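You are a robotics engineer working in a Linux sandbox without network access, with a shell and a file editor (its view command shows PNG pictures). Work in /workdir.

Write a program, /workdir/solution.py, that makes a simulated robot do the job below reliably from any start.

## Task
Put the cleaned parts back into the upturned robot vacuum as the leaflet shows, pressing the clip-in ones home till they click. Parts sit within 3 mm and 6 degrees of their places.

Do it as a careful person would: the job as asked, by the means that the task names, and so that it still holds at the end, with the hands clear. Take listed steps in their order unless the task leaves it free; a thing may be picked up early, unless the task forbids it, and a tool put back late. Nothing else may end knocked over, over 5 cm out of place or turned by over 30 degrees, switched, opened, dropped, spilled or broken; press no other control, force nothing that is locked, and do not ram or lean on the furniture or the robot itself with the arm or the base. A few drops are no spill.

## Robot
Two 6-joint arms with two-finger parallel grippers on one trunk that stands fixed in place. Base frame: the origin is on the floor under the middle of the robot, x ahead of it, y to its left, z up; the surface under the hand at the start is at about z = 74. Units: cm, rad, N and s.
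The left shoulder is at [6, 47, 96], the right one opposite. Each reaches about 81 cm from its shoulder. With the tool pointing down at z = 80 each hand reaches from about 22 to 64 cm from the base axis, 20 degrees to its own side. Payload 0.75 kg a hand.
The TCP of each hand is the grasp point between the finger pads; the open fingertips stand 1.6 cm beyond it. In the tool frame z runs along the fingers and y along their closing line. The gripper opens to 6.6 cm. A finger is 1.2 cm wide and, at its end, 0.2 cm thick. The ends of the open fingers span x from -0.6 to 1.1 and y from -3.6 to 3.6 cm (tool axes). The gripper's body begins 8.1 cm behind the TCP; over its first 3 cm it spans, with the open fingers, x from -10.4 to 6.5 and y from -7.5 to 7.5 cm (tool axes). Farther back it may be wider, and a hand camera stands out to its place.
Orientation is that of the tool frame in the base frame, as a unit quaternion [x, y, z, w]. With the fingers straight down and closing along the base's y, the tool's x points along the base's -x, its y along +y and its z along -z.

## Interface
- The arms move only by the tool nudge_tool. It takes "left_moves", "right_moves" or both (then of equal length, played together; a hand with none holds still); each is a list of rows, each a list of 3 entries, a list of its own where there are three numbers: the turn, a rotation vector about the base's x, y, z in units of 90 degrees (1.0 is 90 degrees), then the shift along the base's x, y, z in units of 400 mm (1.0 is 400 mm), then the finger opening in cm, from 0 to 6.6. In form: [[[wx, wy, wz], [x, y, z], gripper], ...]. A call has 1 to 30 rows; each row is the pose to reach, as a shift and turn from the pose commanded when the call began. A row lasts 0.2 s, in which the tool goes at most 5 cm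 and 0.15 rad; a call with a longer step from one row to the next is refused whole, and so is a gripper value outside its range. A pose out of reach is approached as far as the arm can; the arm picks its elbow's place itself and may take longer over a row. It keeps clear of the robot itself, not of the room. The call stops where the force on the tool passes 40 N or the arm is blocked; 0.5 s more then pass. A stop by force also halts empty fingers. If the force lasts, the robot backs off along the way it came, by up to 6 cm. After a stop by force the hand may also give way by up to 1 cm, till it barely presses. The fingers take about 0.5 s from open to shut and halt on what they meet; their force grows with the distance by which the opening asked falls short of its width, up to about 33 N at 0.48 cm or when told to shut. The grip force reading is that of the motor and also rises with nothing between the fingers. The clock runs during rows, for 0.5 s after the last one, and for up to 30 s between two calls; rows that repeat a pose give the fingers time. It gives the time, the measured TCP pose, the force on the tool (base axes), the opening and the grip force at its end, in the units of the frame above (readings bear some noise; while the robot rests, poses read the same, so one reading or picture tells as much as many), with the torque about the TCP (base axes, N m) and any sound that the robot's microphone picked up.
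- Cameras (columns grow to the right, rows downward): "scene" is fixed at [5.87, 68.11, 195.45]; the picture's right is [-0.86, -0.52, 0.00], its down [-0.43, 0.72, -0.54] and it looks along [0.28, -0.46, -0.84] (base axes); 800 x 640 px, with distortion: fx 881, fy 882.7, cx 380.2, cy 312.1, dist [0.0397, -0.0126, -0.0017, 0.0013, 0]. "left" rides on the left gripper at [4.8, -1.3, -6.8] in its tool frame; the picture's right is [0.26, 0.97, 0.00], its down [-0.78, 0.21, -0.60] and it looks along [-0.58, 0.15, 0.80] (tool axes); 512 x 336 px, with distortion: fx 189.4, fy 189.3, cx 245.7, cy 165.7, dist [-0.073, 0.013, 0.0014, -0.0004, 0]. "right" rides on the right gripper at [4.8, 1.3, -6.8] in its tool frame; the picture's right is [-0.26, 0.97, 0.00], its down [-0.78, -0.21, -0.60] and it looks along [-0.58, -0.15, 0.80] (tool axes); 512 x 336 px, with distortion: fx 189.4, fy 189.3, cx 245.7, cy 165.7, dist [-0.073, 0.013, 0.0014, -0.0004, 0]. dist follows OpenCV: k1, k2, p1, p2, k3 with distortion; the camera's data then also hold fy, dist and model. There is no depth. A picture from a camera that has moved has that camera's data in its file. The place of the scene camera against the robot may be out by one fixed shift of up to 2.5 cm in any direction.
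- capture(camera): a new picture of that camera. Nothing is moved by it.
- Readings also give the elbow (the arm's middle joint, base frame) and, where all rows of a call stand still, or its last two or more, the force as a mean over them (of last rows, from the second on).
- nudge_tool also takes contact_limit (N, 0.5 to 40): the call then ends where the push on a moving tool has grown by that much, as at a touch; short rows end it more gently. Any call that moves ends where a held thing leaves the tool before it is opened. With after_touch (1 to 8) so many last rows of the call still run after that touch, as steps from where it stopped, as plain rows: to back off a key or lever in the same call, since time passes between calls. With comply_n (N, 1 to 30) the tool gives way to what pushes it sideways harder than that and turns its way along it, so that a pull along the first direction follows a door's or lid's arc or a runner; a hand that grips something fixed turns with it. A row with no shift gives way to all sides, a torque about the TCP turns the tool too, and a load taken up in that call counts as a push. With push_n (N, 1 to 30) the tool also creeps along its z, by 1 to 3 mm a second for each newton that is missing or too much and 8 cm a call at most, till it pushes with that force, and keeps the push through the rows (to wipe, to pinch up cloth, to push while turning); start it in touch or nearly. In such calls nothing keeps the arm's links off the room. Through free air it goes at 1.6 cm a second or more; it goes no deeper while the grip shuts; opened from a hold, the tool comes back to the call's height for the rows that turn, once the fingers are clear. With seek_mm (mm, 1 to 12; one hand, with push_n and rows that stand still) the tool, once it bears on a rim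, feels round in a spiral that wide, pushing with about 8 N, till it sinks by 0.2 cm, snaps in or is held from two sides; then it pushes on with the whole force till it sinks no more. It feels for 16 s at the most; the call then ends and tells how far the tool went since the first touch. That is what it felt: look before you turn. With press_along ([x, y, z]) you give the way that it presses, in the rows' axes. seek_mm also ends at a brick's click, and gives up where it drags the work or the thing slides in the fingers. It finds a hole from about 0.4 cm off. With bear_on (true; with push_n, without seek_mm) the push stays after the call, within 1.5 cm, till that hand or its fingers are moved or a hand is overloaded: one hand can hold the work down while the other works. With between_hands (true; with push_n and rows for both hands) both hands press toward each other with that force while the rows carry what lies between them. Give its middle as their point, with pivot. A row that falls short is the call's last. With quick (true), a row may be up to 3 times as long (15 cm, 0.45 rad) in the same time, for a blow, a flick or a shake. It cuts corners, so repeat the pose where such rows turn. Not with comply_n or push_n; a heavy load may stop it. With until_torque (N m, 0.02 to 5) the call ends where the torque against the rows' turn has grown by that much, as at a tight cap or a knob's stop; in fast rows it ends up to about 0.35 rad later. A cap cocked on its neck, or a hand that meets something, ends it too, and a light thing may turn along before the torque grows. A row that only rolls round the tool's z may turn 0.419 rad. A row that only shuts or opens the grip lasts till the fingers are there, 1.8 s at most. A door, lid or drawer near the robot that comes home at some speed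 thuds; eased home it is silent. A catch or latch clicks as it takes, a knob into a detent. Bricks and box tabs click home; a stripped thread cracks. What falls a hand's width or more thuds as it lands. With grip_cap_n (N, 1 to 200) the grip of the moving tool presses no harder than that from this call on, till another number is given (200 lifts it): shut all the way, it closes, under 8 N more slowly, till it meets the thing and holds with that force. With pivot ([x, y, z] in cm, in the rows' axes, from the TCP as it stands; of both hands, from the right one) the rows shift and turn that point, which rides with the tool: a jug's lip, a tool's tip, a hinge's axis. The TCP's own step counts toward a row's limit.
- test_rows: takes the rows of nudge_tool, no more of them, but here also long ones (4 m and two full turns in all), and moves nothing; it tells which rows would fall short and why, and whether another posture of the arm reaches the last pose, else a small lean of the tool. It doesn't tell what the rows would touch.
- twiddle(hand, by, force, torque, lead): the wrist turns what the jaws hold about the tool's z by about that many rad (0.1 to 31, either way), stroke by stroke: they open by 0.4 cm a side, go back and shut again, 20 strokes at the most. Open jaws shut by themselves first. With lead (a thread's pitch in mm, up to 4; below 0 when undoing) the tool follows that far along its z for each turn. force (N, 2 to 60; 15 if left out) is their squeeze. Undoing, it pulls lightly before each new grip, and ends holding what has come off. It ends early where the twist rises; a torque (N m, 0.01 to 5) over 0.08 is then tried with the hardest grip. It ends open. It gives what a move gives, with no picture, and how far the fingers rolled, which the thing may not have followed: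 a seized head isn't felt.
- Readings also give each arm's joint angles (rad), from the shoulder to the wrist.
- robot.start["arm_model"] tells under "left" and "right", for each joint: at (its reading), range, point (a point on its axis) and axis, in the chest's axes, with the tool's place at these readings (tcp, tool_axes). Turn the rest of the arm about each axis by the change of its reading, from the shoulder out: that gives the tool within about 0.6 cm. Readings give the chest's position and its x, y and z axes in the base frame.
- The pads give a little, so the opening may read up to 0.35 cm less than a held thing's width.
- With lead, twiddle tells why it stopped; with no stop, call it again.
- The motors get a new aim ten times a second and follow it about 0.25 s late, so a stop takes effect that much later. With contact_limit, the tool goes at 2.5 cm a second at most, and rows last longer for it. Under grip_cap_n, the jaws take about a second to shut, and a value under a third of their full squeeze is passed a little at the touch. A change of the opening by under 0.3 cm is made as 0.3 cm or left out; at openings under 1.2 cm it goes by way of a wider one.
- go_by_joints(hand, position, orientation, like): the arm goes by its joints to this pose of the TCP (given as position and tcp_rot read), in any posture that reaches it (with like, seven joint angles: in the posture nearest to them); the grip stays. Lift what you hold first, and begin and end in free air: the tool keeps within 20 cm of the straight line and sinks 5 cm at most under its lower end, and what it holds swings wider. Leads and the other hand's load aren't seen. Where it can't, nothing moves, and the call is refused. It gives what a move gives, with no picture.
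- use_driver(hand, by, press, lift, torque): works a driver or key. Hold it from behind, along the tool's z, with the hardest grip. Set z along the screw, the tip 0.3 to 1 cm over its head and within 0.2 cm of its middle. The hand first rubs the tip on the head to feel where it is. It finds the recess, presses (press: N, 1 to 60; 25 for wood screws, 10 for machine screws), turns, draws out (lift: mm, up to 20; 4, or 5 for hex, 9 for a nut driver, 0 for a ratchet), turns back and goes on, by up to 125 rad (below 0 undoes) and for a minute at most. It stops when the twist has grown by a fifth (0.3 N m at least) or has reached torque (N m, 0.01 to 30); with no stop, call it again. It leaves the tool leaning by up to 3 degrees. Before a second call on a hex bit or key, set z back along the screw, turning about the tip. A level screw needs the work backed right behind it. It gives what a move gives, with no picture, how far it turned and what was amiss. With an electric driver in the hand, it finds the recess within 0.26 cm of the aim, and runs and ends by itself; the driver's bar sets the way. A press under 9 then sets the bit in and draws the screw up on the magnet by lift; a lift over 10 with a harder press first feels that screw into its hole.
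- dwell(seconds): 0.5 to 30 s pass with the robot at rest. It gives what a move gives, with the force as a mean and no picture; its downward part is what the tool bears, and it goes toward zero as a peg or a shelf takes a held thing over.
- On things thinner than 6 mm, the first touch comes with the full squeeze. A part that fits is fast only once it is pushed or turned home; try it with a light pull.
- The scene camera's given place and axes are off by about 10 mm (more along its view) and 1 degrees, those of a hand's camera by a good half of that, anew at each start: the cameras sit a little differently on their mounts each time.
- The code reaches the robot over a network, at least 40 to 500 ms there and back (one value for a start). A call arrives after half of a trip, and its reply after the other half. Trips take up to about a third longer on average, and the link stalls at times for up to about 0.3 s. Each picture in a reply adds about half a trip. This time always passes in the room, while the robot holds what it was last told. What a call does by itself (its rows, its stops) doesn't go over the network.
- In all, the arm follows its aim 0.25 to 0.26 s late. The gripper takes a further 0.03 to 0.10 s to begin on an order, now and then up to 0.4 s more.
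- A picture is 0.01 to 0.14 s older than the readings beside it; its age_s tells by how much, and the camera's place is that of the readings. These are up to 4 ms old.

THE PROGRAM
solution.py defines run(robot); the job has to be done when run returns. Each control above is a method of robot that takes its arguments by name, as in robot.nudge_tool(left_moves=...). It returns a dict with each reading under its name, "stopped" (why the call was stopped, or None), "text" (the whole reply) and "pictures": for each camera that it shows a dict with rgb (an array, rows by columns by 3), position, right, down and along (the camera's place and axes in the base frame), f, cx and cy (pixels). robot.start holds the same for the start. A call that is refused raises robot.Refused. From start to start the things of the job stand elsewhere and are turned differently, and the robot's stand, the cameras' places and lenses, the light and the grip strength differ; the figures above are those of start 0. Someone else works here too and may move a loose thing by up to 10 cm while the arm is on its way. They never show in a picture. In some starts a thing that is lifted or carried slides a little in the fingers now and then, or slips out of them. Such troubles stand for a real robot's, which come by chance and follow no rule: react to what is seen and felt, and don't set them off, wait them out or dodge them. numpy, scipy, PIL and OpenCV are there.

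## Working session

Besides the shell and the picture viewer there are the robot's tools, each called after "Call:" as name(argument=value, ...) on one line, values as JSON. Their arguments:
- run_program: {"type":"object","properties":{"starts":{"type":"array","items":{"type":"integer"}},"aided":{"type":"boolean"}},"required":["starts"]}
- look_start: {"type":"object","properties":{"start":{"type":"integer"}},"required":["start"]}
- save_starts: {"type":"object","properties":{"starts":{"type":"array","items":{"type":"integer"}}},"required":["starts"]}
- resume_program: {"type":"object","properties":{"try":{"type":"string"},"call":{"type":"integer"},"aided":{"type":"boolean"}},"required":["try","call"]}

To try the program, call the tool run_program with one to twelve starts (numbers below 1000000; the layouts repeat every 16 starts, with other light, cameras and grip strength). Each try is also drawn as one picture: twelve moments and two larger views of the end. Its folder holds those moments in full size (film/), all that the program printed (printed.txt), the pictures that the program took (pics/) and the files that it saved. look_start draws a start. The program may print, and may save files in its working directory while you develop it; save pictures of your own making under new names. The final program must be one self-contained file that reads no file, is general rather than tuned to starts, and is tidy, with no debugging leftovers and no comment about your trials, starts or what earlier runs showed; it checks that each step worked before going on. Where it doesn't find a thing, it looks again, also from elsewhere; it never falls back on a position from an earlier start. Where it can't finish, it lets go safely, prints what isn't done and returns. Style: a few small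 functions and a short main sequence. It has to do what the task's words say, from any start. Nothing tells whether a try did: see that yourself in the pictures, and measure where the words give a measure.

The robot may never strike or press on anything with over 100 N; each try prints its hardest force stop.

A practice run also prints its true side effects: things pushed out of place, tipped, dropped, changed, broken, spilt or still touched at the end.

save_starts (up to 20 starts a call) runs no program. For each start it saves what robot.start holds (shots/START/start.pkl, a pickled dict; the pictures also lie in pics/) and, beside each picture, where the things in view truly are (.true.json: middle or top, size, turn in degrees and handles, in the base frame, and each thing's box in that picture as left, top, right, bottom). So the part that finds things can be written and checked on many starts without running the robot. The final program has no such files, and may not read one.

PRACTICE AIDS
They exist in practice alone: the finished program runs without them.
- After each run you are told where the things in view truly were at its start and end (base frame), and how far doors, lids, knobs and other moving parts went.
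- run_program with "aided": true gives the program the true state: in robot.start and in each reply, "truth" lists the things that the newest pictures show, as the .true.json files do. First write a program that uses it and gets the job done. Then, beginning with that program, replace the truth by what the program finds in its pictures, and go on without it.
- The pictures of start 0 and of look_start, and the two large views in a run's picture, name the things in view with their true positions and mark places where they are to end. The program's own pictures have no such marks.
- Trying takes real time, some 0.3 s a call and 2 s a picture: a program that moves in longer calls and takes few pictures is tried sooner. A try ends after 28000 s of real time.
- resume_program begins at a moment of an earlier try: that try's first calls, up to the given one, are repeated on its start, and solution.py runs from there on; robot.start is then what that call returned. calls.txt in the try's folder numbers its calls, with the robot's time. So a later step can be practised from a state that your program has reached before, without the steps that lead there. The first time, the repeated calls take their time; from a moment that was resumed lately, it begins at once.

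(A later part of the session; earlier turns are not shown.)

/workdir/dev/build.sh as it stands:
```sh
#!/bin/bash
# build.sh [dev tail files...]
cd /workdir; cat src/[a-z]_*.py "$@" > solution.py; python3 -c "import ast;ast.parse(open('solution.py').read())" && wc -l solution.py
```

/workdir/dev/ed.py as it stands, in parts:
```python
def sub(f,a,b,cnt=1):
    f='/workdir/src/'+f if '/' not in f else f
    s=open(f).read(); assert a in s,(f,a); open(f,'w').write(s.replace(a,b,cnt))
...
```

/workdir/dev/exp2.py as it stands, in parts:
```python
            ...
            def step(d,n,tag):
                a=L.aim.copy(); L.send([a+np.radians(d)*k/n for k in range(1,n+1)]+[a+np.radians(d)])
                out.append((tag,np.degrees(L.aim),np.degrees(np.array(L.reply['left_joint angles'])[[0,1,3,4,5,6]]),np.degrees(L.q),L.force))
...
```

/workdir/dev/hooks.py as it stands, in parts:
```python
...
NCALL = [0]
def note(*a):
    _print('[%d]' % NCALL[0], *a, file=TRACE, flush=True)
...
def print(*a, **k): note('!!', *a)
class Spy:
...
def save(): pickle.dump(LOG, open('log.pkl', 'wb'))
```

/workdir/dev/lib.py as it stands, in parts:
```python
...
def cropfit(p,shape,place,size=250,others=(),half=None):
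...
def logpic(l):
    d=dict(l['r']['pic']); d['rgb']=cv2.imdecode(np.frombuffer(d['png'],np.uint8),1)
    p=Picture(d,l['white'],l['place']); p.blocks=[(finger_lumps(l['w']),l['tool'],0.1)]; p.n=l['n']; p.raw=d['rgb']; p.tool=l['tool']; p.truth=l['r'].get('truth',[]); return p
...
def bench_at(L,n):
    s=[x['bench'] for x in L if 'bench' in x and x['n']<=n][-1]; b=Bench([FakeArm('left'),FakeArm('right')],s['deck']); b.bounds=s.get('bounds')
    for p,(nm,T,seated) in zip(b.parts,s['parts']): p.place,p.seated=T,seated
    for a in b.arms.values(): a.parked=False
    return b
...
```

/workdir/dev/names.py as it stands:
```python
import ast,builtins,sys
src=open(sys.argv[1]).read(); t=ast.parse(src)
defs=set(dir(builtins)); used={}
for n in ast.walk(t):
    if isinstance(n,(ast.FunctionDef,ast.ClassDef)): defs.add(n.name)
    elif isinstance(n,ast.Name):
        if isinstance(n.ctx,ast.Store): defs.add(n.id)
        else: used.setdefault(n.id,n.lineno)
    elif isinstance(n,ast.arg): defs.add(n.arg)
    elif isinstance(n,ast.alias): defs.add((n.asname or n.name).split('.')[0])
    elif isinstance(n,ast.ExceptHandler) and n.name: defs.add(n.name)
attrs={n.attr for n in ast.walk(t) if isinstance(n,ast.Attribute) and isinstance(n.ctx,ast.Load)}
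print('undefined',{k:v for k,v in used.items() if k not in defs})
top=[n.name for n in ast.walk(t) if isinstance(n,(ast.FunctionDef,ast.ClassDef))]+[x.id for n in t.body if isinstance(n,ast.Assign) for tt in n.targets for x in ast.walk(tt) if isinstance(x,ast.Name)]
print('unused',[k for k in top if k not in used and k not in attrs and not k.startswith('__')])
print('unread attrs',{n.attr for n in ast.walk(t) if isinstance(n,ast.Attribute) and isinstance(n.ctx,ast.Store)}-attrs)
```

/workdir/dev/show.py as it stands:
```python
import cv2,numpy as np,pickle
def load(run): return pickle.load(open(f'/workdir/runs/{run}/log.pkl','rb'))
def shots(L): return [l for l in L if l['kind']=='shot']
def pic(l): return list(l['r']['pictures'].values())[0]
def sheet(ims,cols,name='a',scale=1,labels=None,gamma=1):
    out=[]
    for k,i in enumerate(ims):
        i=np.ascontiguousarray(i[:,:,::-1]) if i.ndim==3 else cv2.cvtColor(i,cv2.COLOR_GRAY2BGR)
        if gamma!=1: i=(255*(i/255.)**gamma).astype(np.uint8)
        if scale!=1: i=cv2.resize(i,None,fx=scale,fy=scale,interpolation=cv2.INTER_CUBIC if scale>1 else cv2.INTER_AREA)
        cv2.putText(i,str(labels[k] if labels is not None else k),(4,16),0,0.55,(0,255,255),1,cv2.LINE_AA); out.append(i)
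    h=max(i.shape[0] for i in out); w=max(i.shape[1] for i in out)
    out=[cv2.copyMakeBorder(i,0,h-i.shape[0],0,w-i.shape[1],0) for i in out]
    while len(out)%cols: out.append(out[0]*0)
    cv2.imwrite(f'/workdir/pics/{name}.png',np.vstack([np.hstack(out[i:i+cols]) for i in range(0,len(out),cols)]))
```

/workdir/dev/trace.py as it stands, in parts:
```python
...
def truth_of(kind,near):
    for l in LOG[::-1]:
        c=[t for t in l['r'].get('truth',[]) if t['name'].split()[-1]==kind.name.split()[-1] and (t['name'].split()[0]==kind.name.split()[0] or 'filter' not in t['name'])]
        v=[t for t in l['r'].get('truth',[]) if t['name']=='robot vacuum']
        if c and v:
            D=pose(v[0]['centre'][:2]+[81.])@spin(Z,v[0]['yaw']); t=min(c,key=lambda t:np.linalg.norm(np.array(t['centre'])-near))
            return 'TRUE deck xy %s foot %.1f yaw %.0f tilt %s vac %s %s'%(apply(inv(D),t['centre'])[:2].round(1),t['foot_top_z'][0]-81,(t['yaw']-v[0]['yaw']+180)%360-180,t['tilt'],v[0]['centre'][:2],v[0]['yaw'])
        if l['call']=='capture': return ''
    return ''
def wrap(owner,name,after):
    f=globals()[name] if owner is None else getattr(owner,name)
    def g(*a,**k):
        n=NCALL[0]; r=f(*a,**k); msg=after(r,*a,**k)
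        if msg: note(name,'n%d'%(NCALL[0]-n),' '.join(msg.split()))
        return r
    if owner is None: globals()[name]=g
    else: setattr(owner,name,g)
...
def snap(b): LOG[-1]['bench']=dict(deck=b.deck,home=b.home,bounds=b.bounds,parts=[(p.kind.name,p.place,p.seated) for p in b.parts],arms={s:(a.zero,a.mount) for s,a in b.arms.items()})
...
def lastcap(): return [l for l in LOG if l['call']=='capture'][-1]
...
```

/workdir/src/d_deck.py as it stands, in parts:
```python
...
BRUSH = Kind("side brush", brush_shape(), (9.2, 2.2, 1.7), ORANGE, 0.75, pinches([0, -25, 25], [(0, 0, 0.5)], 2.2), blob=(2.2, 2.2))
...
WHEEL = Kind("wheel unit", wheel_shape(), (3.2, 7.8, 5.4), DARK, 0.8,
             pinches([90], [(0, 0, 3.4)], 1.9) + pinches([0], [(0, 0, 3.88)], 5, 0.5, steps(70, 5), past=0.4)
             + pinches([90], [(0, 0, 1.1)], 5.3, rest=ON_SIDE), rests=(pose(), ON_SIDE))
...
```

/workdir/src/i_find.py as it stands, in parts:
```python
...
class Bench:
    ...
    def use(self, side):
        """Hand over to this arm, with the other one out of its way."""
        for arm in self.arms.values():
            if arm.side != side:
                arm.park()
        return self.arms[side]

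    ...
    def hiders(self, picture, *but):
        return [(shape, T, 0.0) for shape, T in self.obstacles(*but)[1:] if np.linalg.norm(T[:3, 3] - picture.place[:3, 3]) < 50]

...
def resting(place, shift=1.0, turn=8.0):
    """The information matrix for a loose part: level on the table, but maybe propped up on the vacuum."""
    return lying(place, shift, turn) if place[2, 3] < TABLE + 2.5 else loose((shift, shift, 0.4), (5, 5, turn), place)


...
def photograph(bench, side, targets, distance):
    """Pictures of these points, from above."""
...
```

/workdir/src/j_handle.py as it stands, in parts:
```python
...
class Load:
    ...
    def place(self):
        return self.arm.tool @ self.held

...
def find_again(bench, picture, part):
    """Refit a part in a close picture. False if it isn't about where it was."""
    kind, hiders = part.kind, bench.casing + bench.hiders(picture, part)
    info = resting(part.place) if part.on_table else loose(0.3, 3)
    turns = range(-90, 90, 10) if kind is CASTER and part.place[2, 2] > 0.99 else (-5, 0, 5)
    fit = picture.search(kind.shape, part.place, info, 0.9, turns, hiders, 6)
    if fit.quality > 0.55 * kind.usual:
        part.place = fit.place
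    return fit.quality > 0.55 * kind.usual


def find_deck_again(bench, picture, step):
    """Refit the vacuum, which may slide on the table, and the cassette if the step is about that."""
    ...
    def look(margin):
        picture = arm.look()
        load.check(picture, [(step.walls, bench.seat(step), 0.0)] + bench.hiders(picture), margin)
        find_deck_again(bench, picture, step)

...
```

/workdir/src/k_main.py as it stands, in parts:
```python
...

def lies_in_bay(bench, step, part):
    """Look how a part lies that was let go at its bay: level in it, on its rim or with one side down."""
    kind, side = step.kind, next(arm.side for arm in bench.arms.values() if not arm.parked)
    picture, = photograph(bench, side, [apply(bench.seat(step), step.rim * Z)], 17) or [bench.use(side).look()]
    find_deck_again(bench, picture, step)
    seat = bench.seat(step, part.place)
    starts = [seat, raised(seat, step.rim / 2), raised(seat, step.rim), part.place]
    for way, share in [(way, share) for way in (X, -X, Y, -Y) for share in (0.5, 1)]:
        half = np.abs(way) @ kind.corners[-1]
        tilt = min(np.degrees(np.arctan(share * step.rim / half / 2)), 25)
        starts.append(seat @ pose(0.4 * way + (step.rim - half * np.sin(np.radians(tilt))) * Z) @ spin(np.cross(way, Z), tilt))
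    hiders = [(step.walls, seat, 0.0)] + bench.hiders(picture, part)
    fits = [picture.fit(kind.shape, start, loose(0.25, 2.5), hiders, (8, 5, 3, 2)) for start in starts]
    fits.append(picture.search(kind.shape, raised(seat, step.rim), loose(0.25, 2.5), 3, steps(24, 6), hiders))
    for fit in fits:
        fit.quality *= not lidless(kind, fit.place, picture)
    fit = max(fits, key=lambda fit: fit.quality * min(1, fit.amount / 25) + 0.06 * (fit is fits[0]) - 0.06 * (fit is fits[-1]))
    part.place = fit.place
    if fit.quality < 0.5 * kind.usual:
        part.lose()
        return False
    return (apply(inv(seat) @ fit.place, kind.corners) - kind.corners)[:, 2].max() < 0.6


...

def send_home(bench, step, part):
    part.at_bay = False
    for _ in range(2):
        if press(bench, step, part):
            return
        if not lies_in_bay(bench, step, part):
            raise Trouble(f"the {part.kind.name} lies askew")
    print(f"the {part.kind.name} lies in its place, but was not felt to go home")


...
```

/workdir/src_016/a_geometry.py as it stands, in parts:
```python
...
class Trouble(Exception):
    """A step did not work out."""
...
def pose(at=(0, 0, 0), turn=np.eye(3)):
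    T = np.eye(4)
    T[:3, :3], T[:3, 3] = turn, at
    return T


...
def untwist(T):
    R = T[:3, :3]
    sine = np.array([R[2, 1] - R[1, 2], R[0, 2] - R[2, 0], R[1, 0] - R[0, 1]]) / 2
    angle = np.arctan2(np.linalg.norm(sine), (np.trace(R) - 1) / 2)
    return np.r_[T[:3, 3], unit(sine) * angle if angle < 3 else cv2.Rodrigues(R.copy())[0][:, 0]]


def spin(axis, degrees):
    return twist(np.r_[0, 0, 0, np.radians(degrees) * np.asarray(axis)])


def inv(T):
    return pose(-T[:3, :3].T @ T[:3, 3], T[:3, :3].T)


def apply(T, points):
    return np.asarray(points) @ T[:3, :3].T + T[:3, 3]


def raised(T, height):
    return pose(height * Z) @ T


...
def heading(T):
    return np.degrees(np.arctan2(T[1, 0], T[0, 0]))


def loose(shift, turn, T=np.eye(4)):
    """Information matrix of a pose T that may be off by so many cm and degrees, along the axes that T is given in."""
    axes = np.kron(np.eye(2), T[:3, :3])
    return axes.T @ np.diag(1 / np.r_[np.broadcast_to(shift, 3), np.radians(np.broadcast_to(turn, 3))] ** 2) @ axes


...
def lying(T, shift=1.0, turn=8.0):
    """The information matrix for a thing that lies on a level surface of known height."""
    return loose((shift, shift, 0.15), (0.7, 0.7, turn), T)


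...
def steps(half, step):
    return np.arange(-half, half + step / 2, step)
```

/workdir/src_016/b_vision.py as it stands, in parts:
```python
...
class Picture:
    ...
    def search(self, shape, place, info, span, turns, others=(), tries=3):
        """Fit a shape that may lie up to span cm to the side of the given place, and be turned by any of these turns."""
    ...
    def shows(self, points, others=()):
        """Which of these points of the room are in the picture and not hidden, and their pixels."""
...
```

```bash
cd /workdir; grep -n "wheel" -A14 runs/017_start4/trace.txt | sed -n 1,120p | cut -c1-200; ls runs/017_start4
```

```text
209:[887] choose_route n0 wheel unit left w5.0 tilt -35/55 turn None from [54. 19.] to [45. 0.]
210-[896] approach n6 [-0.03 -0.07 0.01] rot [ 0.2 0.4 -0.4]
211-[905] lower n9 above 0.02 off [0.08 0.06] rot [ 0.4 0.5 -0.5] F [-3.5 3.8 3.1]
212-[908] check n0 q0.86 w4.82 held [0.06 0.03 0.05] [0.1 -0.5 -0.5]
213-[911] check n0 q0.75 w4.82 held [0.06 0.03 0.05] [0.1 -0.5 -0.5]
214-[917] approach n6 [-0.09 -0.04 -0.13] rot [-0. 0.1 -0.3]
215-[928] lower n11 above 0.18 off [ 0.26 -0.11] rot [-0. -0.3 -1.2] F [ 0.9 -2.2 2.4]
216:[931] locate n0 wheel unit at [-8.3 -6.4 0.0] [-0.0 -0.0 90.0] TRUE deck xy [-8.2 -6.2] foot 0.0 yaw -91 tilt 0
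217:[931] choose_route n0 wheel unit right w1.9 tilt 20/20 turn 0 from [45. 0.] to [ 49. -20.]
218:[936] choose_route n0 wheel unit right w1.9 tilt 20/10 turn 180 from [45. 1.] to [ 49. -20.]
219-[945] approach n7 [-0.01 -0.04 -0.11] rot [ 0.2 -0.3 -0.5]
220-[954] lower n9 above 0.58 off [0.05 0.03] rot [ 0.5 -0.5 -0.4] F [-4.8 -4.5 2.9]
221:[954] !! the fingers met something above the wheel unit
222:[954] locate n0 wheel unit at [-8.87 -6.37 -0.77] [8.0 8.5 86.5] TRUE deck xy [-8.2 -6.1] foot 0.0 yaw -91 tilt 3
223:[954] choose_route n0 wheel unit right w1.9 tilt -16/-5 turn 0 from [45. 1.] to [ 49. -20.]
224:[957] choose_route n0 wheel unit right w1.9 tilt 35/35 turn 0 from [46. 0.] to [ 49. -20.]
225:[960] choose_route n0 wheel unit right w1.9 tilt -18/-15 turn 0 from [46. 1.] to [ 49. -20.]
226:[963] locate n0 wheel unit at [-7.7 -5.86 -0.23] [-7.4 -7.0 88.2] TRUE deck xy [-8.2 -5.9] foot 0.0 yaw -91 tilt 0
227:[963] choose_route n0 wheel unit right w1.9 tilt 26/35 turn 0 from [46. -0.] to [ 49. -20.]
228:[966] choose_route n0 wheel unit right w1.9 tilt 30/35 turn 0 from [45. 0.] to [ 49. -20.]
229-[975] approach n7 [ 0.01 -0.07 0.08] rot [ 0.4 -0.3 0.2]
230-[981] lower n6 above 1.35 off [ 0.16 -0. ] rot [ 1. -0.8 -0.5] F [4. 1.8 4.3]
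231:[981] !! the fingers met something above the wheel unit
232:[981] locate n0 wheel unit at [-8.63 -6.28 -1.64] [-3.1 0.3 88.8] TRUE deck xy [-8.2 -5.8] foot 0.0 yaw -91 tilt 3
233:[981] choose_route n0 wheel unit right w1.9 tilt -18/-20 turn 0 from [45. 1.] to [ 49. -20.]
234-[991] approach n7 [ 0.04 -0.08 0.07] rot [-0.2 0.1 0.3]
235-[998] lower n7 above 0.89 off [0.06 0.04] rot [ 0.1 -0. 0.5] F [-6. -5.3 1.4]
236:[998] !! the fingers met something above the wheel unit
237:[998] locate n0 wheel unit at [-9.39 -5.75 -1.26] [-0.8 1.3 92.1] TRUE deck xy [-8.3 -5.9] foot 0.0 yaw -91 tilt 0
238:[998] choose_route n0 wheel unit right w1.9 tilt 35/35 turn 0 from [46. 1.] to [ 49. -20.]
239:[1001] choose_route n0 wheel unit right w1.9 tilt 18/10 turn 180 from [46. 1.] to [ 49. -20.]
240-[1010] approach n7 [-0.04 -0.05 -0.02] rot [-0.3 0.7 -0.3]
241-[1018] lower n8 above -0.10 off [-0.11 -0.08] rot [-0.2 0.5 -0.2] F [-7. -7.4 1.2]
242-[1021] check n0 q0.74 w3.15 held [0.82 -0.01 -0.55] [-0.6 -11.0 -0.4]
243-[1024] check n0 q0.98 w3.15 held [0.82 -0.01 -0.55] [-0.6 -11.0 -0.4]
244-[1024] find_deck_again n0 q0.62 a47 d [-0.04 -0.04 0.08] | rel [-0.15 -0.25 6.28] [-3.6 0.2 -0.7] TRUE deck xy [11.2 0.4] foot 3.0 yaw 0 tilt 3
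245-[1038] approach n14 [ 0.02 -0.01 0.04] rot [-0.1 -0.1 0.3]
246-[1048] lower n10 above 0.53 off [ 0.06 -0.02] rot [-0.3 0.2 -0.1] F [6.3 2. 6.3]
247-[1049] check n0 q0.75 w3.15 held [0.82 -0.01 -0.55] [-0.6 -11.0 -0.4]
248-[1049] find_deck_again n0 q0.61 a74 d [-0.04 0.11 -0.03] | rel [0.05 -0.02 1.01] [0.2 -0.1 -0.1] TRUE deck xy [11.4 0.6] foot -2.0 yaw 0 tilt 0
249-[1074] approach n21 [0.09 0.14 0.19] rot [-1.1 2. 0.4]
250-[1078] HEARD snap F [ 4.5  3.4 12.5]
251-[1080] lower n6 above 0.66 off [0.09 0.06] rot [-0.1 0.7 0.4] F [ 3.7 4.1 11.3]
252-[1081] press n29 HOME clicked True
253:[1084] choose_route n0 wheel unit left w5.0 tilt -35/55 turn None from [38. 19.] to [39. 31.]
254-[1094] approach n7 [ 0.01 -0.08 0.1 ] rot [ 0. 0.7 -0. ]
255-[1102] lower n8 above -0.04 off [0.13 0.05] rot [ 0. 0.4 -0.2] F [-4.7 1.7 1.9]
256-[1105] check n0 q0.84 w4.80 held [-0.13 0.01 0.03] [-0.4 0.4 0.2]
257-[1108] check n0 q0.91 w4.80 held [-0.13 0.01 0.03] [-0.4 0.4 0.2]
258-[1114] approach n6 [-0. 0.02 0.08] rot [ 0.3 -0.1 0.4]
259-[1120] lower n6 above 0.20 off [0.02 0.08] rot [ 0.7 -0.4 0.3] F [-3.4 3.5 5. ]
260:[1126] choose_route n0 wheel unit left w1.9 tilt 30/30 turn 0 from [40. 31.] to [53. 2.]
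261-[1134] approach n6 [-0.02 -0.04 0.05] rot [-0.2 0.2 -0.1]
262-[1141] lower n7 above 0.06 off [ 0.01 -0.05] rot [-0.2 0.2 0. ] F [1.7 0.2 3.2]
263-[1144] check n0 q1.00 w1.72 held [-0.01 0.0 0.05] [-0.6 -0.5 -0.1]
264-[1148] check n0 q0.73 w1.72 held [-0.01 0.0 0.05] [-0.6 -0.5 -0.1]
265-[1148] find_deck_again n0 q0.73 a107 d [ 0.06 -0.01 0.02] | rel [-0.34 -0.37 4.51] [-3.4 1.6 0.5] TRUE deck xy [-11.5 0.3] foot 1.2 yaw -179 tilt 4
266-[1154] approach n6 [-0.02 -0.04 0.09] rot [-0.2 0.3 -0.2]
267-[1158] lower n4 above 2.58 off [ 0.07 -0.05] rot [-0.1 0.4 -0.5] F [-3.7 3.3 1.1]
268-[1159] check n0 q0.56 w1.72 held [-0.01 0.0 0.05] [-0.6 -0.5 -0.1]
269-[1159] find_deck_again n0 q0.75 a107 d [-0.04 -0.04 -0.03] | rel [0.08 0.14 2.92] [-0.4 -0.0 -0.6] TRUE deck xy [-11.3 0.6] foot -0.2 yaw -180 tilt 0
270-[1161] check n0 q0.75 w1.72 held [-0.01 0.0 0.05] [-0.6 -0.5 -0.1]
271-[1161] find_deck_again n0 q0.72 a132 d [ 0.03 0.03 -0.01] | rel [-0.16 -0.22 4.32] [-1.4 0.7 -0.7] TRUE deck xy [-11.4 0.3] foot 1.2 yaw 179 tilt 2
272-[1176] approach n15 [ 0.01 -0.01 0.04] rot [ 0.5 0.5 -0.4]
273-[1183] lower n7 above 1.52 off [-0.01 -0.08] rot [ 0. -0.4 -0.2] F [-0.8 1.7 3. ]
274-[1184] check n0 q0.58 w1.72 held [-0.01 0.0 0.05] [-0.6 -0.5 -0.1]
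calls.txt
film
film.png
log.pkl
pics
printed.txt
solution.py
trace.txt
```

```bash
cd /workdir/dev; cat > /tmp/t_relay.py <<'E'
from lib import *
L=load('017_start4')
b=bench_at(L,931); part=[p for p in b.parts if p.kind is WHEEL][0]
P0=part.place.copy()
def fmt(T): x=untwist(T); return ('%s %s'%(x[:3].round(2).tolist(),np.degrees(x[3:]).round(1).tolist())).replace(',','')
ims=[]
for l in L:
    if 931<=l['n']<=1005 and l['call']=='capture':
        p=logpic(l); t=[t for t in p.truth if 'wheel' in t['name']]; v=[t for t in p.truth if t['name']=='robot vacuum'][0]
        D=pose(v['centre'][:2]+[81.])@spin(Z,v['yaw']); t=min(t,key=lambda t:np.linalg.norm(np.array(t['centre'])-P0[:3,3]))
        print(l['n'],'true',apply(inv(D),t['centre']).round(2),round(t['yaw']-v['yaw'],1))
        hid=b.casing+b.hiders(p,part)
        for nm,info in (('loose',loose(0.3,3)),('lying',lying(P0)),('lying.3',lying(P0,0.3,3)),('tight',loose((0.3,0.3,0.06),(0.3,0.3,3),P0))):
            f=p.search(WHEEL.shape,P0,info,0.9,(-5,0,5),hid,6); print('    ',nm,round(f.quality/WHEEL.usual,2),round(f.amount),fmt(inv(b.deck)@f.place))
            if nm in('loose','lying.3'): ims.append(cropfit(p,WHEEL.shape,f.place,250,hid))
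sheet(ims,6,'a')
E
PYTHONPATH=.:$PYTHONPATH python3 /tmp/t_relay.py
```

```text
936 true [-8.24 -6.23  2.7 ] 269.0
     loose 0.72 90 [-8.87 -6.35 -0.79] [7.3 8.0 86.8]
     lying 0.7 95 [-8.26 -6.2 0.14] [-0.1 0.4 88.8]
     lying.3 0.69 94 [-8.26 -6.2 0.13] [-0.1 0.4 88.7]
     tight 0.69 94 [-8.26 -6.19 0.07] [-0.1 0.1 88.8]
938 true [-8.24 -6.23  2.7 ] 269.0
     loose 0.73 96 [-7.89 -5.88 1.55] [-2.2 -3.0 89.8]
     lying 0.63 95 [-8.14 -6.11 0.53] [-0.4 -0.0 89.7]
     lying.3 0.63 95 [-8.14 -6.11 0.53] [-0.4 0.0 89.7]
     tight 0.66 91 [-8.26 -6.19 0.05] [-0.1 0.2 88.7]
957 true [-8.2  -5.91  2.7 ] 269.0
     loose 0.82 116 [-8.19 -5.88 0.09] [-0.1 -0.7 88.6]
     lying 0.82 116 [-8.2 -5.88 0.08] [-0.0 -0.5 88.6]
     lying.3 0.82 116 [-8.2 -5.88 0.08] [-0.0 -0.5 88.6]
     tight 0.82 116 [-8.22 -5.88 0.04] [0.0 -0.2 88.7]
960 true [-8.2  -5.91  2.7 ] 269.0
     loose 0.73 74 [-8.8 -6.13 -1.05] [1.8 3.7 87.8]
     lying 0.72 80 [-8.28 -5.89 0.11] [-0.2 0.5 88.6]
     lying.3 0.71 80 [-8.28 -5.89 0.11] [-0.2 0.5 88.5]
     tight 0.73 83 [-8.28 -5.88 0.04] [-0.1 0.1 88.6]
963 true [-8.2  -5.91  2.7 ] 269.0
     loose 0.97 96 [-8.26 -5.8 0.04] [0.6 -0.8 88.4]
     lying 0.96 96 [-8.26 -5.82 0.04] [0.4 -0.6 88.4]
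     lying.3 0.96 96 [-8.26 -5.81 0.04] [0.4 -0.7 88.4]
     tight 0.96 96 [-8.27 -5.84 0.02] [0.2 -0.3 88.5]
966 true [-8.2  -5.91  2.7 ] 269.0
     loose 0.78 81 [-8.7 -6.13 -1.2] [2.4 4.3 87.9]
     lying 0.68 89 [-8.17 -5.8 0.42] [-0.4 0.1 89.2]
     lying.3 0.68 89 [-8.17 -5.81 0.39] [-0.4 0.2 89.1]
     tight 0.7 84 [-8.26 -5.85 0.05] [-0.1 0.1 88.6]
968 true [-8.2  -5.91  2.7 ] 269.0
     loose 0.73 96 [-7.78 -5.67 1.09] [-4.4 -4.3 90.7]
     lying 0.63 92 [-7.97 -5.71 0.79] [-0.4 -0.5 90.4]
     lying.3 0.64 92 [-7.98 -5.72 0.76] [-0.4 -0.4 90.1]
     tight 0.68 86 [-8.25 -5.85 0.04] [-0.1 0.1 88.6]
984 true [-8.18 -6.01  2.7 ] 269.0
     loose 0.9 97 [-7.9 -5.99 -0.14] [-5.9 -4.6 88.7]
     lying 0.9 101 [-8.28 -5.92 0.05] [0.2 -0.5 88.6]
     lying.3 0.9 101 [-8.28 -5.92 0.05] [0.2 -0.5 88.6]
     tight 0.89 101 [-8.3 -5.94 0.03] [0.1 -0.2 88.6]
1001 true [-8.28 -6.03  2.7 ] 269.0
     loose 0.63 121 [-8.19 -5.56 0.79] [3.8 -4.5 89.6]
     lying 0.61 99 [-8.38 -5.93 0.02] [1.5 -1.3 89.3]
     lying.3 0.61 99 [-8.39 -5.93 0.02] [1.5 -1.3 89.2]
     tight 0.56 99 [-8.37 -5.98 0.03] [0.4 -0.4 89.2]
1003 true [-8.28 -6.03  2.7 ] 269.0
     loose 0.7 103 [-7.97 -5.87 0.92] [-4.2 -4.2 90.5]
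     lying 0.72 101 [-8.3 -5.99 0.15] [-0.2 0.5 89.1]
     lying.3 0.72 101 [-8.3 -5.99 0.15] [-0.2 0.4 89.1]
     tight 0.74 88 [-8.3 -5.99 0.05] [-0.0 0.1 89.0]
```

```bash
cd /workdir/dev; cat > /tmp/t_yaw.py <<'E'
import pickle,glob,numpy as np
for f in sorted(glob.glob('/workdir/runs/01[4-7]_*/log.pkl')):
    L=pickle.load(open(f,'rb')); out=[]
    last={}
    for l in L:
        T=l['r'].get('truth',[]); v=[t for t in T if t['name']=='robot vacuum']
        if not v: continue
        v=v[0]; c,s=np.cos(np.radians(v['yaw'])),np.sin(np.radians(v['yaw']))
        for t in T:
            d=np.array(t['centre'][:2])-v['centre'][:2]; x,y=c*d[0]+s*d[1],-s*d[0]+c*d[1]
            if t['name'] in('side brush','swivel caster') and np.hypot(x,y)<15 and t['centre'][2]<82.6:
                last[(t['name'][:6],round(x/9))]=(l['n'],round((t['yaw']-v['yaw']+90)%180-90,1),t['centre'][2])
    print(f.split('/')[-2],L[-1]['n'],last)
    del L
E
python3 /tmp/t_yaw.py; grep -n "side brush" -A60 /workdir/runs/017_start13/trace.txt | tail -62 | cut -c1-200
```

```text
014_start0 2882 {('side b', 1): (2882, -1.0, 81.9), ('side b', -1): (2882, 0.0, 81.9)}
014_start1 1351 {('side b', 1): (1351, -2.0, 81.9), ('side b', -1): (1351, 0.0, 81.9)}
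014_start3 437 {}
014_start8 798 {('swivel', 0): (798, -4.0, 81.3)}
015_start0 1265 {('swivel', 0): (1265, -1.0, 81.3), ('side b', 1): (1265, 3.0, 81.9), ('side b', -1): (1265, -1.0, 81.9)}
015_start12 1449 {('swivel', 0): (1449, -1.0, 81.3)}
015_start15 1441 {('swivel', 0): (1441, 1.0, 81.3), ('side b', 1): (1441, 1.0, 81.9)}
015_start2 1277 {('swivel', 0): (1277, 0.0, 81.3), ('side b', 1): (1277, 0.0, 81.9), ('side b', -1): (1277, 0.0, 81.9)}
015_start4 1482 {('swivel', 0): (1482, 55.0, 81.4)}
015_start5 1218 {('swivel', 0): (1218, 3.0, 81.3), ('side b', 1): (1218, 3.0, 81.9), ('side b', -1): (1218, 0.0, 81.9)}
015_start9 1350 {('swivel', 0): (1350, 2.0, 81.3), ('side b', 1): (1350, 0.0, 81.9), ('side b', -1): (1350, 1.0, 81.9)}
016_start1 1423 {('swivel', 0): (1423, 1.0, 81.8)}
016_start3 1794 {('swivel', 0): (1794, 0.0, 81.3), ('side b', 1): (1794, -5.0, 81.9), ('side b', -2): (1744, -4.0, 81.8), ('side b', -1): (1794, 0.0, 81.9)}
016_start4 499 {}
016_start6 1457 {('swivel', 0): (1457, 1.0, 81.3), ('side b', 1): (1457, 2.0, 81.9), ('side b', -1): (1457, 7.0, 81.9)}
016_start7 1943 {('swivel', 0): (1943, 0.0, 81.3), ('side b', 1): (1943, 0.0, 81.9)}
016_start8 552 {}
017_start10 1023 {('swivel', 0): (1023, 3.0, 81.3), ('side b', 1): (1023, -1.0, 81.9), ('side b', -1): (1023, -1.0, 81.9)}
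017_start13 1186 {('swivel', 0): (1186, 0.0, 81.3), ('side b', 1): (1186, 1.0, 81.9), ('side b', -1): (1186, -17.0, 81.9)}
017_start17 1271 {('swivel', 0): (1271, 1.0, 81.3), ('side b', 1): (1271, 1.0, 81.9), ('side b', -1): (1271, -1.0, 81.9)}
017_start23 1968 {('swivel', 0): (1968, -21.0, 81.3)}
017_start24 1170 {('swivel', 0): (1170, -2.0, 81.3), ('side b', 1): (1170, 0.0, 81.9), ('side b', -1): (1170, -1.0, 81.9)}
017_start4 1370 {('swivel', 0): (1370, -3.0, 81.3), ('side b', 1): (1370, 0.0, 81.9), ('side b', -1): (1370, 0.0, 81.9)}
245-[1011] approach n5 [-0.11 0.04 0.06] rot [ 0.1 0.3 -0.3]
246-[1017] lower n6 above 0.01 off [0.03 0.03] rot [ 0.2 0. -0.2] F [2.2 0.3 1.5]
247-[1020] check n0 q1.09 w2.08 held [0.01 0.01 -0.06] [-0.3 0.3 0.0]
248-[1023] check n0 q1.12 w2.08 held [0.01 0.01 -0.06] [-0.3 0.3 0.0]
249-[1029] approach n6 [ 0.02 -0.03 0.07] rot [ 0.7 0.6 -0.5]
250-[1033] lower n4 above 0.30 off [ 0.14 -0.21] rot [ 0.3 0.5 -0.7] F [-2.7 2. 2.8]
251:[1039] choose_route n0 side brush right w2.2 tilt -15/-15 turn 180 from [32. 8.] to [ 37. -20.]
252-[1050] approach n6 [0.02 0.04 0.08] rot [-1. 0.2 0. ]
253-[1056] lower n6 above -0.08 off [ 0.02 -0.04] rot [-0.7 -0. 0.2] F [-1.3 -6.3 1.3]
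254-[1059] check n0 q0.98 w2.08 held [-0.12 -0.0 -0.19] [-0.3 -1.0 0.6]
255-[1062] check n0 q0.93 w2.08 held [-0.12 -0.0 -0.19] [-0.3 -1.0 0.6]
256-[1062] find_deck_again n0 q0.61 a102 d [-0.07 -0.13 0.05] | rel [-0.57 0.17 5.08] [-2.5 1.2 -0.5] TRUE deck xy [ 8.6 -9.5] foot 5.1 yaw 1 tilt 2
257-[1068] approach n6 [-0.07 -0.06 0. ] rot [ 0.1 -0.1 -0.2]
258-[1070] lower n2 above 0.05 off [-0.06 -0. ] rot [-0.2 0.4 -0.3] F [-3.9 -2.3 0.4]
259-[1071] check n0 q0.86 w2.08 held [-0.12 -0.0 -0.19] [-0.3 -1.0 0.6]
260-[1071] find_deck_again n0 q0.71 a60 d [-0.03 -0.03 0.01] | rel [0.04 -0.03 0.68] [-0.4 -0.3 -0.2] TRUE deck xy [ 9.2 -9.6] foot 0.6 yaw 1 tilt 2
261-[1083] approach n7 [0.05 0.02 0.07] rot [0.1 0. 0.1]
262-[1087] lower n4 above 0.99 off [0.05 0. ] rot [ 0.3 -0.1 0.1] F [0.9 1.2 7.5]
263-[1088] lean n1 -3.5 tip [ 36.98 -19.78 82.94] F [ 0.5 -0.5 8.9]
264-[1089] lean n1 -3.5 tip [ 36.97 -19.79 82.93] F [ 0.8 -0.3 12.8]
265-[1090] lean n1 -3.5 tip [ 36.96 -19.8 82.93] F [ 0.2 0.1 15.1]
266-[1091] lean n1 -3.5 tip [ 36.96 -19.8 82.92] F [ 0.8 0.8 18.2]
267-[1092] lean n1 -3.5 tip [ 36.95 -19.81 82.91] F [ 1.9 -0.1 19.5]
268-[1093] HEARD snap F [ 0.7  1.  24.9]
269-[1093] lean n1 -3.5 tip [ 36.96 -19.8 82.81] F [ 0.7 1. 24.9]
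270-[1094] lean n1 21.0 tip [ 36.95 -19.8 82.81] F [-0.5 0.5 5.4]
271-[1095] press n21 HOME clicked True
272:[1098] choose_route n0 side brush left w2.2 tilt -10/-10 turn 180 from [36. 37.] to [37. -2.]
273-[1107] approach n6 [-0.07 0.05 0.09] rot [-0.1 -0.1 -0.3]
274-[1112] lower n5 above -0.05 off [0.02 0. ] rot [-0.1 -0.1 -0.4] F [ 0.4 -0.5 2.4]
275-[1115] check n0 q1.12 w2.08 held [0.0 0.02 -0.02] [-0.1 -0.1 -0.1]
276-[1119] check n0 q0.94 w2.08 held [-0.11 0.02 -0.04] [-0.1 4.7 -0.0]
277-[1119] find_deck_again n0 q0.68 a109 d [ 0.02 -0.1 -0.01] | rel [-0.09 -0.17 2.86] [-3.9 5.6 1.3] TRUE deck xy [ -9.2 -10. ] foot 2.6 yaw 178 tilt 3
278-[1125] approach n6 [0.03 0.07 0.1 ] rot [-0. 0.4 -0.1]
279-[1129] lower n4 above 0.05 off [ 0.05 -0.07] rot [-0.1 0.3 0. ] F [ 3.8 -3. 2.2]
280-[1130] check n0 q0.90 w2.08 held [-0.11 0.02 -0.04] [-0.1 4.7 -0.0]
281-[1130] find_deck_again n0 q0.58 a85 d [-0.05 0.12 -0.24] | rel [0.3 -0.22 1.06] [-0.8 0.4 1.0] TRUE deck xy [-9.1 -9.8] foot 0.3 yaw 177 tilt 4
282-[1132] check n0 q0.92 w2.08 held [-0.11 0.02 -0.04] [-0.1 4.7 -0.0]
283-[1132] find_deck_again n0 q0.61 a108 d [ 0.04 -0.03 0.03] | rel [-0.11 -0.58 2.33] [-1.5 2.0 0.9] TRUE deck xy [ -9.5 -10.1] foot 1.8 yaw 177 tilt 2
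284-[1140] approach n8 [0.03 0.04 0.14] rot [-0.9 -0.3 0.2]
285-[1143] lower n3 above 0.67 off [0.1 0.02] rot [-1.2 -0.5 0.1] F [ 0.2 -0.3 7.6]
286-[1144] check n0 q0.86 w2.08 held [-0.11 0.02 -0.04] [-0.1 4.7 -0.0]
287-[1144] find_deck_again n0 q0.58 a99 d [-0.05 0.05 -0.03] | rel [0.05 -0.01 1.31] [0.4 -1.1 0.6] TRUE deck xy [-9.4 -9.5] foot 0.4 yaw 175 tilt 6
288-[1146] check n0 q0.88 w2.08 held [-0.11 0.02 -0.04] [-0.1 4.7 -0.0]
289-[1146] find_deck_again n0 q0.58 a109 d [ 0.06 -0.01 -0.01] | rel [-0.39 -0.24 2.22] [-0.6 0.4 0.1] TRUE deck xy [-9.8 -9.8] foot 1.4 yaw 175 tilt 4
290-[1154] approach n8 [-0.03 -0.03 0.09] rot [-0.1 -0.4 0.1]
291-[1159] lower n5 above 0.00 off [-0.17 -0.35] rot [-1.3 -0.7 -0.7] F [ 0. -6.6 6.1]
292-[1160] check n0 q0.87 w2.08 held [-0.24 0.02 -0.07] [-0.1 11.9 -0.0]
293-[1160] find_deck_again n0 q0.60 a90 d [ 0.03 -0.02 0.27] | rel [-0.08 0.18 0.17] [-1.4 4.6 -2.7] TRUE deck xy [-9. -9.6] foot 0.1 yaw 173 tilt 1
294-[1171] approach n6 [-0.05 0.06 0.03] rot [-0.2 -0. 0.1]
295-[1175] lower n4 above 0.86 off [ 0.04 -0.08] rot [-0.1 -0.1 0.1] F [ 1.7 -1.8 2.2]
296-[1176] lean n1 -3.5 tip [36.7 -1.97 82.85] F [-3.7 7.2 2.8]
297-[1177] lean n1 -3.5 tip [36.71 -1.98 82.84] F [0.7 0.7 6.9]
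298-[1178] lean n1 -3.5 tip [36.71 -1.98 82.84] F [-3.5 4. 10.6]
299-[1179] lean n1 -3.5 tip [36.71 -1.97 82.83] F [ 2.3 -1.3 14.7]
300-[1180] lean n1 -3.5 tip [36.7 -1.97 82.83] F [-1.5 3.6 17.5]
301-[1181] lean n1 -3.5 tip [36.69 -1.96 82.82] F [ 0.5 -0.4 19.4]
302-[1182] HEARD snap F [ 3.8 -3.6 25.6]
303-[1182] lean n1 -3.5 tip [36.72 -1.96 82.73] F [ 3.8 -3.6 25.6]
304-[1183] lean n1 24.5 tip [36.69 -2.01 82.72] F [ 1.7 -0.9 2.3]
305-[1184] press n21 HOME clicked True
306-[1186] END cpu 37.557121616 MB 292
```

```bash
cd /workdir/dev; cp -r ../src ../src_017; cat > /tmp/e.py <<'E'
from ed import *
sub('j_handle','''    info = resting(part.place) if part.on_table else loose(0.3, 3)
''','''    on_deck = np.abs(apply(inv(bench.deck) @ part.place, kind.corners[::2])[:, 2]).max() < 0.3
    info = lying(part.place) if part.on_table else loose((0.3, 0.3, 0.06), (0.3, 0.3, 3), part.place) if on_deck else loose(0.3, 3)
''')
sub('k_main','''def lies_in_bay(bench, step, part):
    """Look how a part lies that was let go at its bay: level in it, on its rim or with one side down."""
    kind, side = step.kind, next(arm.side for arm in bench.arms.values() if not arm.parked)
    picture, = photograph(bench, side, [apply(bench.seat(step), step.rim * Z)], 17) or [bench.use(side).look()]
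    find_deck_again(bench, picture, step)
    seat = bench.seat(step, part.place)
''','''def look_at_bay(bench, step, part):
    """A close picture of a part's bay, and its seat there."""
    side = next(arm.side for arm in bench.arms.values() if not arm.parked)
    picture, = photograph(bench, side, [apply(bench.seat(step), step.rim * Z)], 17) or [bench.use(side).look()]
    find_deck_again(bench, picture, step)
    return picture, bench.seat(step, part.place)


def turn_on_stub(bench, step, part):
    """By how many degrees a brush has turned on its round stub."""
    picture, seat = look_at_bay(bench, step, part)
    fit = picture.search(step.kind.shape, raised(seat, 0.1), lying(seat, 0.3), 0.3, steps(40, 5), bench.hiders(picture, part))
    part.place = fit.place if fit.quality > 0.6 * step.kind.usual else seat
    return abs(heading(inv(seat) @ part.place))


def lies_in_bay(bench, step, part):
    """Look how a part lies that was let go at its bay: level in it, on its rim or with one side down."""
    kind, (picture, seat) = step.kind, look_at_bay(bench, step, part)
''')
sub('k_main','''def send_home(bench, step, part):
    part.at_bay = False
''','''def send_home(bench, step, part, troubles):
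    part.at_bay = False
    if step.kind is BRUSH and troubles < 5 and turn_on_stub(bench, step, part) > 4.5:
        raise Trouble("the side brush has turned on its stub")
''')
sub('k_main','send_home(bench, step, part)\n                part.seated','send_home(bench, step, part, troubles)\n                part.seated')
E
cat ed.py; PYTHONPATH=.:$PYTHONPATH python3 /tmp/e.py; diff -r ../src ../src_017
```

```text
def sub(f,a,b,cnt=1):
    f='/workdir/src/'+f if '/' not in f else f
    s=open(f).read(); assert a in s,(f,a); open(f,'w').write(s.replace(a,b,cnt))
def between(f,a,b,new):
    f='/workdir/src/'+f if '/' not in f else f
    s=open(f).read(); i=s.index(a); j=s.index(b,i) if b else len(s); open(f,'w').write(s[:i]+new+s[j:])Traceback (most recent call last):
  File "/tmp/e.py", line 2, in <module>
    sub('j_handle','''    info = resting(part.place) if part.on_table else loose(0.3, 3)
    ~~~^^^^^^^^^^^^^^^^^^^^^^^^^^^^^^^^^^^^^^^^^^^^^^^^^^^^^^^^^^^^^^^^^^^^^^^^^^^^^^^^^
    ''','''    on_deck = np.abs(apply(inv(bench.deck) @ part.place, kind.corners[::2])[:, 2]).max() < 0.3
    ^^^^^^^^^^^^^^^^^^^^^^^^^^^^^^^^^^^^^^^^^^^^^^^^^^^^^^^^^^^^^^^^^^^^^^^^^^^^^^^^^^^^^^^^^^^^^^^^^^^^^
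        info = lying(part.place) if part.on_table else loose((0.3, 0.3, 0.06), (0.3, 0.3, 3), part.place) if on_deck else loose(0.3, 3)
        ^^^^^^^^^^^^^^^^^^^^^^^^^^^^^^^^^^^^^^^^^^^^^^^^^^^^^^^^^^^^^^^^^^^^^^^^^^^^^^^^^^^^^^^^^^^^^^^^^^^^^^^^^^^^^^^^^^^^^^^^^^^^^^^
    ''')
    ^^^^
  File "/workdir/dev/ed.py", line 3, in sub
    s=open(f).read(); assert a in s,(f,a); open(f,'w').write(s.replace(a,b,cnt))
      ~~~~^^^
FileNotFoundError: [Errno 2] No such file or directory: '/workdir/src/j_handle'
```

```bash
cd /workdir/dev; sed -i "s/'j_handle'/'j_handle.py'/; s/'k_main'/'k_main.py'/" /tmp/e.py; PYTHONPATH=.:$PYTHONPATH python3 /tmp/e.py; diff -r ../src ../src_017 | head -60
cat > /tmp/t_stub.py <<'E'
from lib import *
ims=[]
for run in ['016_start3','016_start6','017_start10','017_start13','017_start17','017_start24','017_start4']:
    L=load(run)
    for l in L[-260:]:
        if l['call']!='capture' or 'place' not in l: continue
        T=l['r'].get('truth',[]); v=[t for t in T if t['name']=='robot vacuum']
        if not v: continue
        v=v[0]; D=pose(v['centre'][:2]+[81.])@spin(Z,v['yaw'])
        dk=[f for n,f in l.get('fits',[]) if n=='deck']
        if not dk: continue
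        for t in T:
            if t['name']!='side brush' or t['centre'][2]>82.05 or t['centre'][2]<81.5: continue
            loc=apply(inv(D),t['centre'])
            if abs(abs(loc[0])-9)>0.4: continue
            p=logpic(l); seat=dk[0]@pose((9.02*np.sign(loc[0]),-9.69,0))
            if p.shows(apply(seat,BRUSH.corners))[0].mean()<0.9: continue
            for d in (0,15):
                s=seat@spin(Z,d)
                f=p.search(BRUSH.shape,raised(s,0.1),lying(s,0.3),0.3,steps(40,5),[])
                print(run,l['n'],'dist %.0f'%np.linalg.norm(p.place[:3,3]-seat[:3,3]),'q%.2f a%.0f'%(f.quality/BRUSH.usual,f.amount),'yaw %.1f'%heading(inv(seat)@f.place),'true',(t['yaw']-v['yaw']+90)%180-90)
            ims.append(cropfit(p,BRUSH.shape,f.place,250))
    del L
sheet(ims[:18],6,'a')
E
PYTHONPATH=.:$PYTHONPATH python3 /tmp/t_stub.py
```

```text
diff -r ../src/j_handle.py ../src_017/j_handle.py
61,62c61
<     on_deck = np.abs(apply(inv(bench.deck) @ part.place, kind.corners[::2])[:, 2]).max() < 0.3
<     info = lying(part.place) if part.on_table else loose((0.3, 0.3, 0.06), (0.3, 0.3, 3), part.place) if on_deck else loose(0.3, 3)
---
>     info = resting(part.place) if part.on_table else loose(0.3, 3)
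diff -r ../src/k_main.py ../src_017/k_main.py
50,65d49
< def look_at_bay(bench, step, part):
<     """A close picture of a part's bay, and its seat there."""
<     side = next(arm.side for arm in bench.arms.values() if not arm.parked)
<     picture, = photograph(bench, side, [apply(bench.seat(step), step.rim * Z)], 17) or [bench.use(side).look()]
<     find_deck_again(bench, picture, step)
<     return picture, bench.seat(step, part.place)
< 
< 
< def turn_on_stub(bench, step, part):
<     """By how many degrees a brush has turned on its round stub."""
<     picture, seat = look_at_bay(bench, step, part)
<     fit = picture.search(step.kind.shape, raised(seat, 0.1), lying(seat, 0.3), 0.3, steps(40, 5), bench.hiders(picture, part))
<     part.place = fit.place if fit.quality > 0.6 * step.kind.usual else seat
<     return abs(heading(inv(seat) @ part.place))
< 
< 
68c52,55
<     kind, (picture, seat) = step.kind, look_at_bay(bench, step, part)
---
>     kind, side = step.kind, next(arm.side for arm in bench.arms.values() if not arm.parked)
>     picture, = photograph(bench, side, [apply(bench.seat(step), step.rim * Z)], 17) or [bench.use(side).look()]
>     find_deck_again(bench, picture, step)
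>     seat = bench.seat(step, part.place)
125c112
< def send_home(bench, step, part, troubles):
---
> def send_home(bench, step, part):
127,128d113
<     if step.kind is BRUSH and troubles < 5 and turn_on_stub(bench, step, part) > 4.5:
<         raise Trouble("the side brush has turned on its stub")
148c133
<                 send_home(bench, step, part, troubles)
---
>                 send_home(bench, step, part)
017_start24 1137 dist 26 q0.97 a36 yaw -0.4 true 0.0
017_start24 1137 dist 26 q0.97 a36 yaw -0.3 true 0.0
017_start24 1147 dist 25 q0.95 a37 yaw 0.2 true 0.0
017_start24 1147 dist 25 q0.95 a37 yaw 0.2 true 0.0
```

```bash
cd /workdir; cat > dev/exp8.py <<'E'


# ======== dev: the real run, traced
import resource
def print(*a,**k): note('!!',*a); _print('[%d]'%NCALL[0],*a)
wrap(None,'turn_on_stub',lambda r,b,step,part:lastcap().setdefault('fits',[]).append((part.kind.name,part.place)) or '%.1f %s'%(r,fmt(inv(b.seat(step,part.place))@part.place)))
wrap(None,'survey',lambda r,b:snap(b) or 'deck %s %.1f'%(b.deck[:3,3],heading(b.deck)))
_run=run
def run(robot):
    try: _run(Spy(robot))
    except Exception: note(traceback.format_exc()); _print('CRASH')
    finally: save(); note('END cpu',time.process_time(),'MB',resource.getrusage(0).ru_maxrss//1024)
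E
dev/build.sh dev/hooks.py dev/trace.py dev/exp8.py; python3 dev/names.py solution.py
```

```text
1883 solution.py
undefined {}
unused []
unread attrs {'n'}
```

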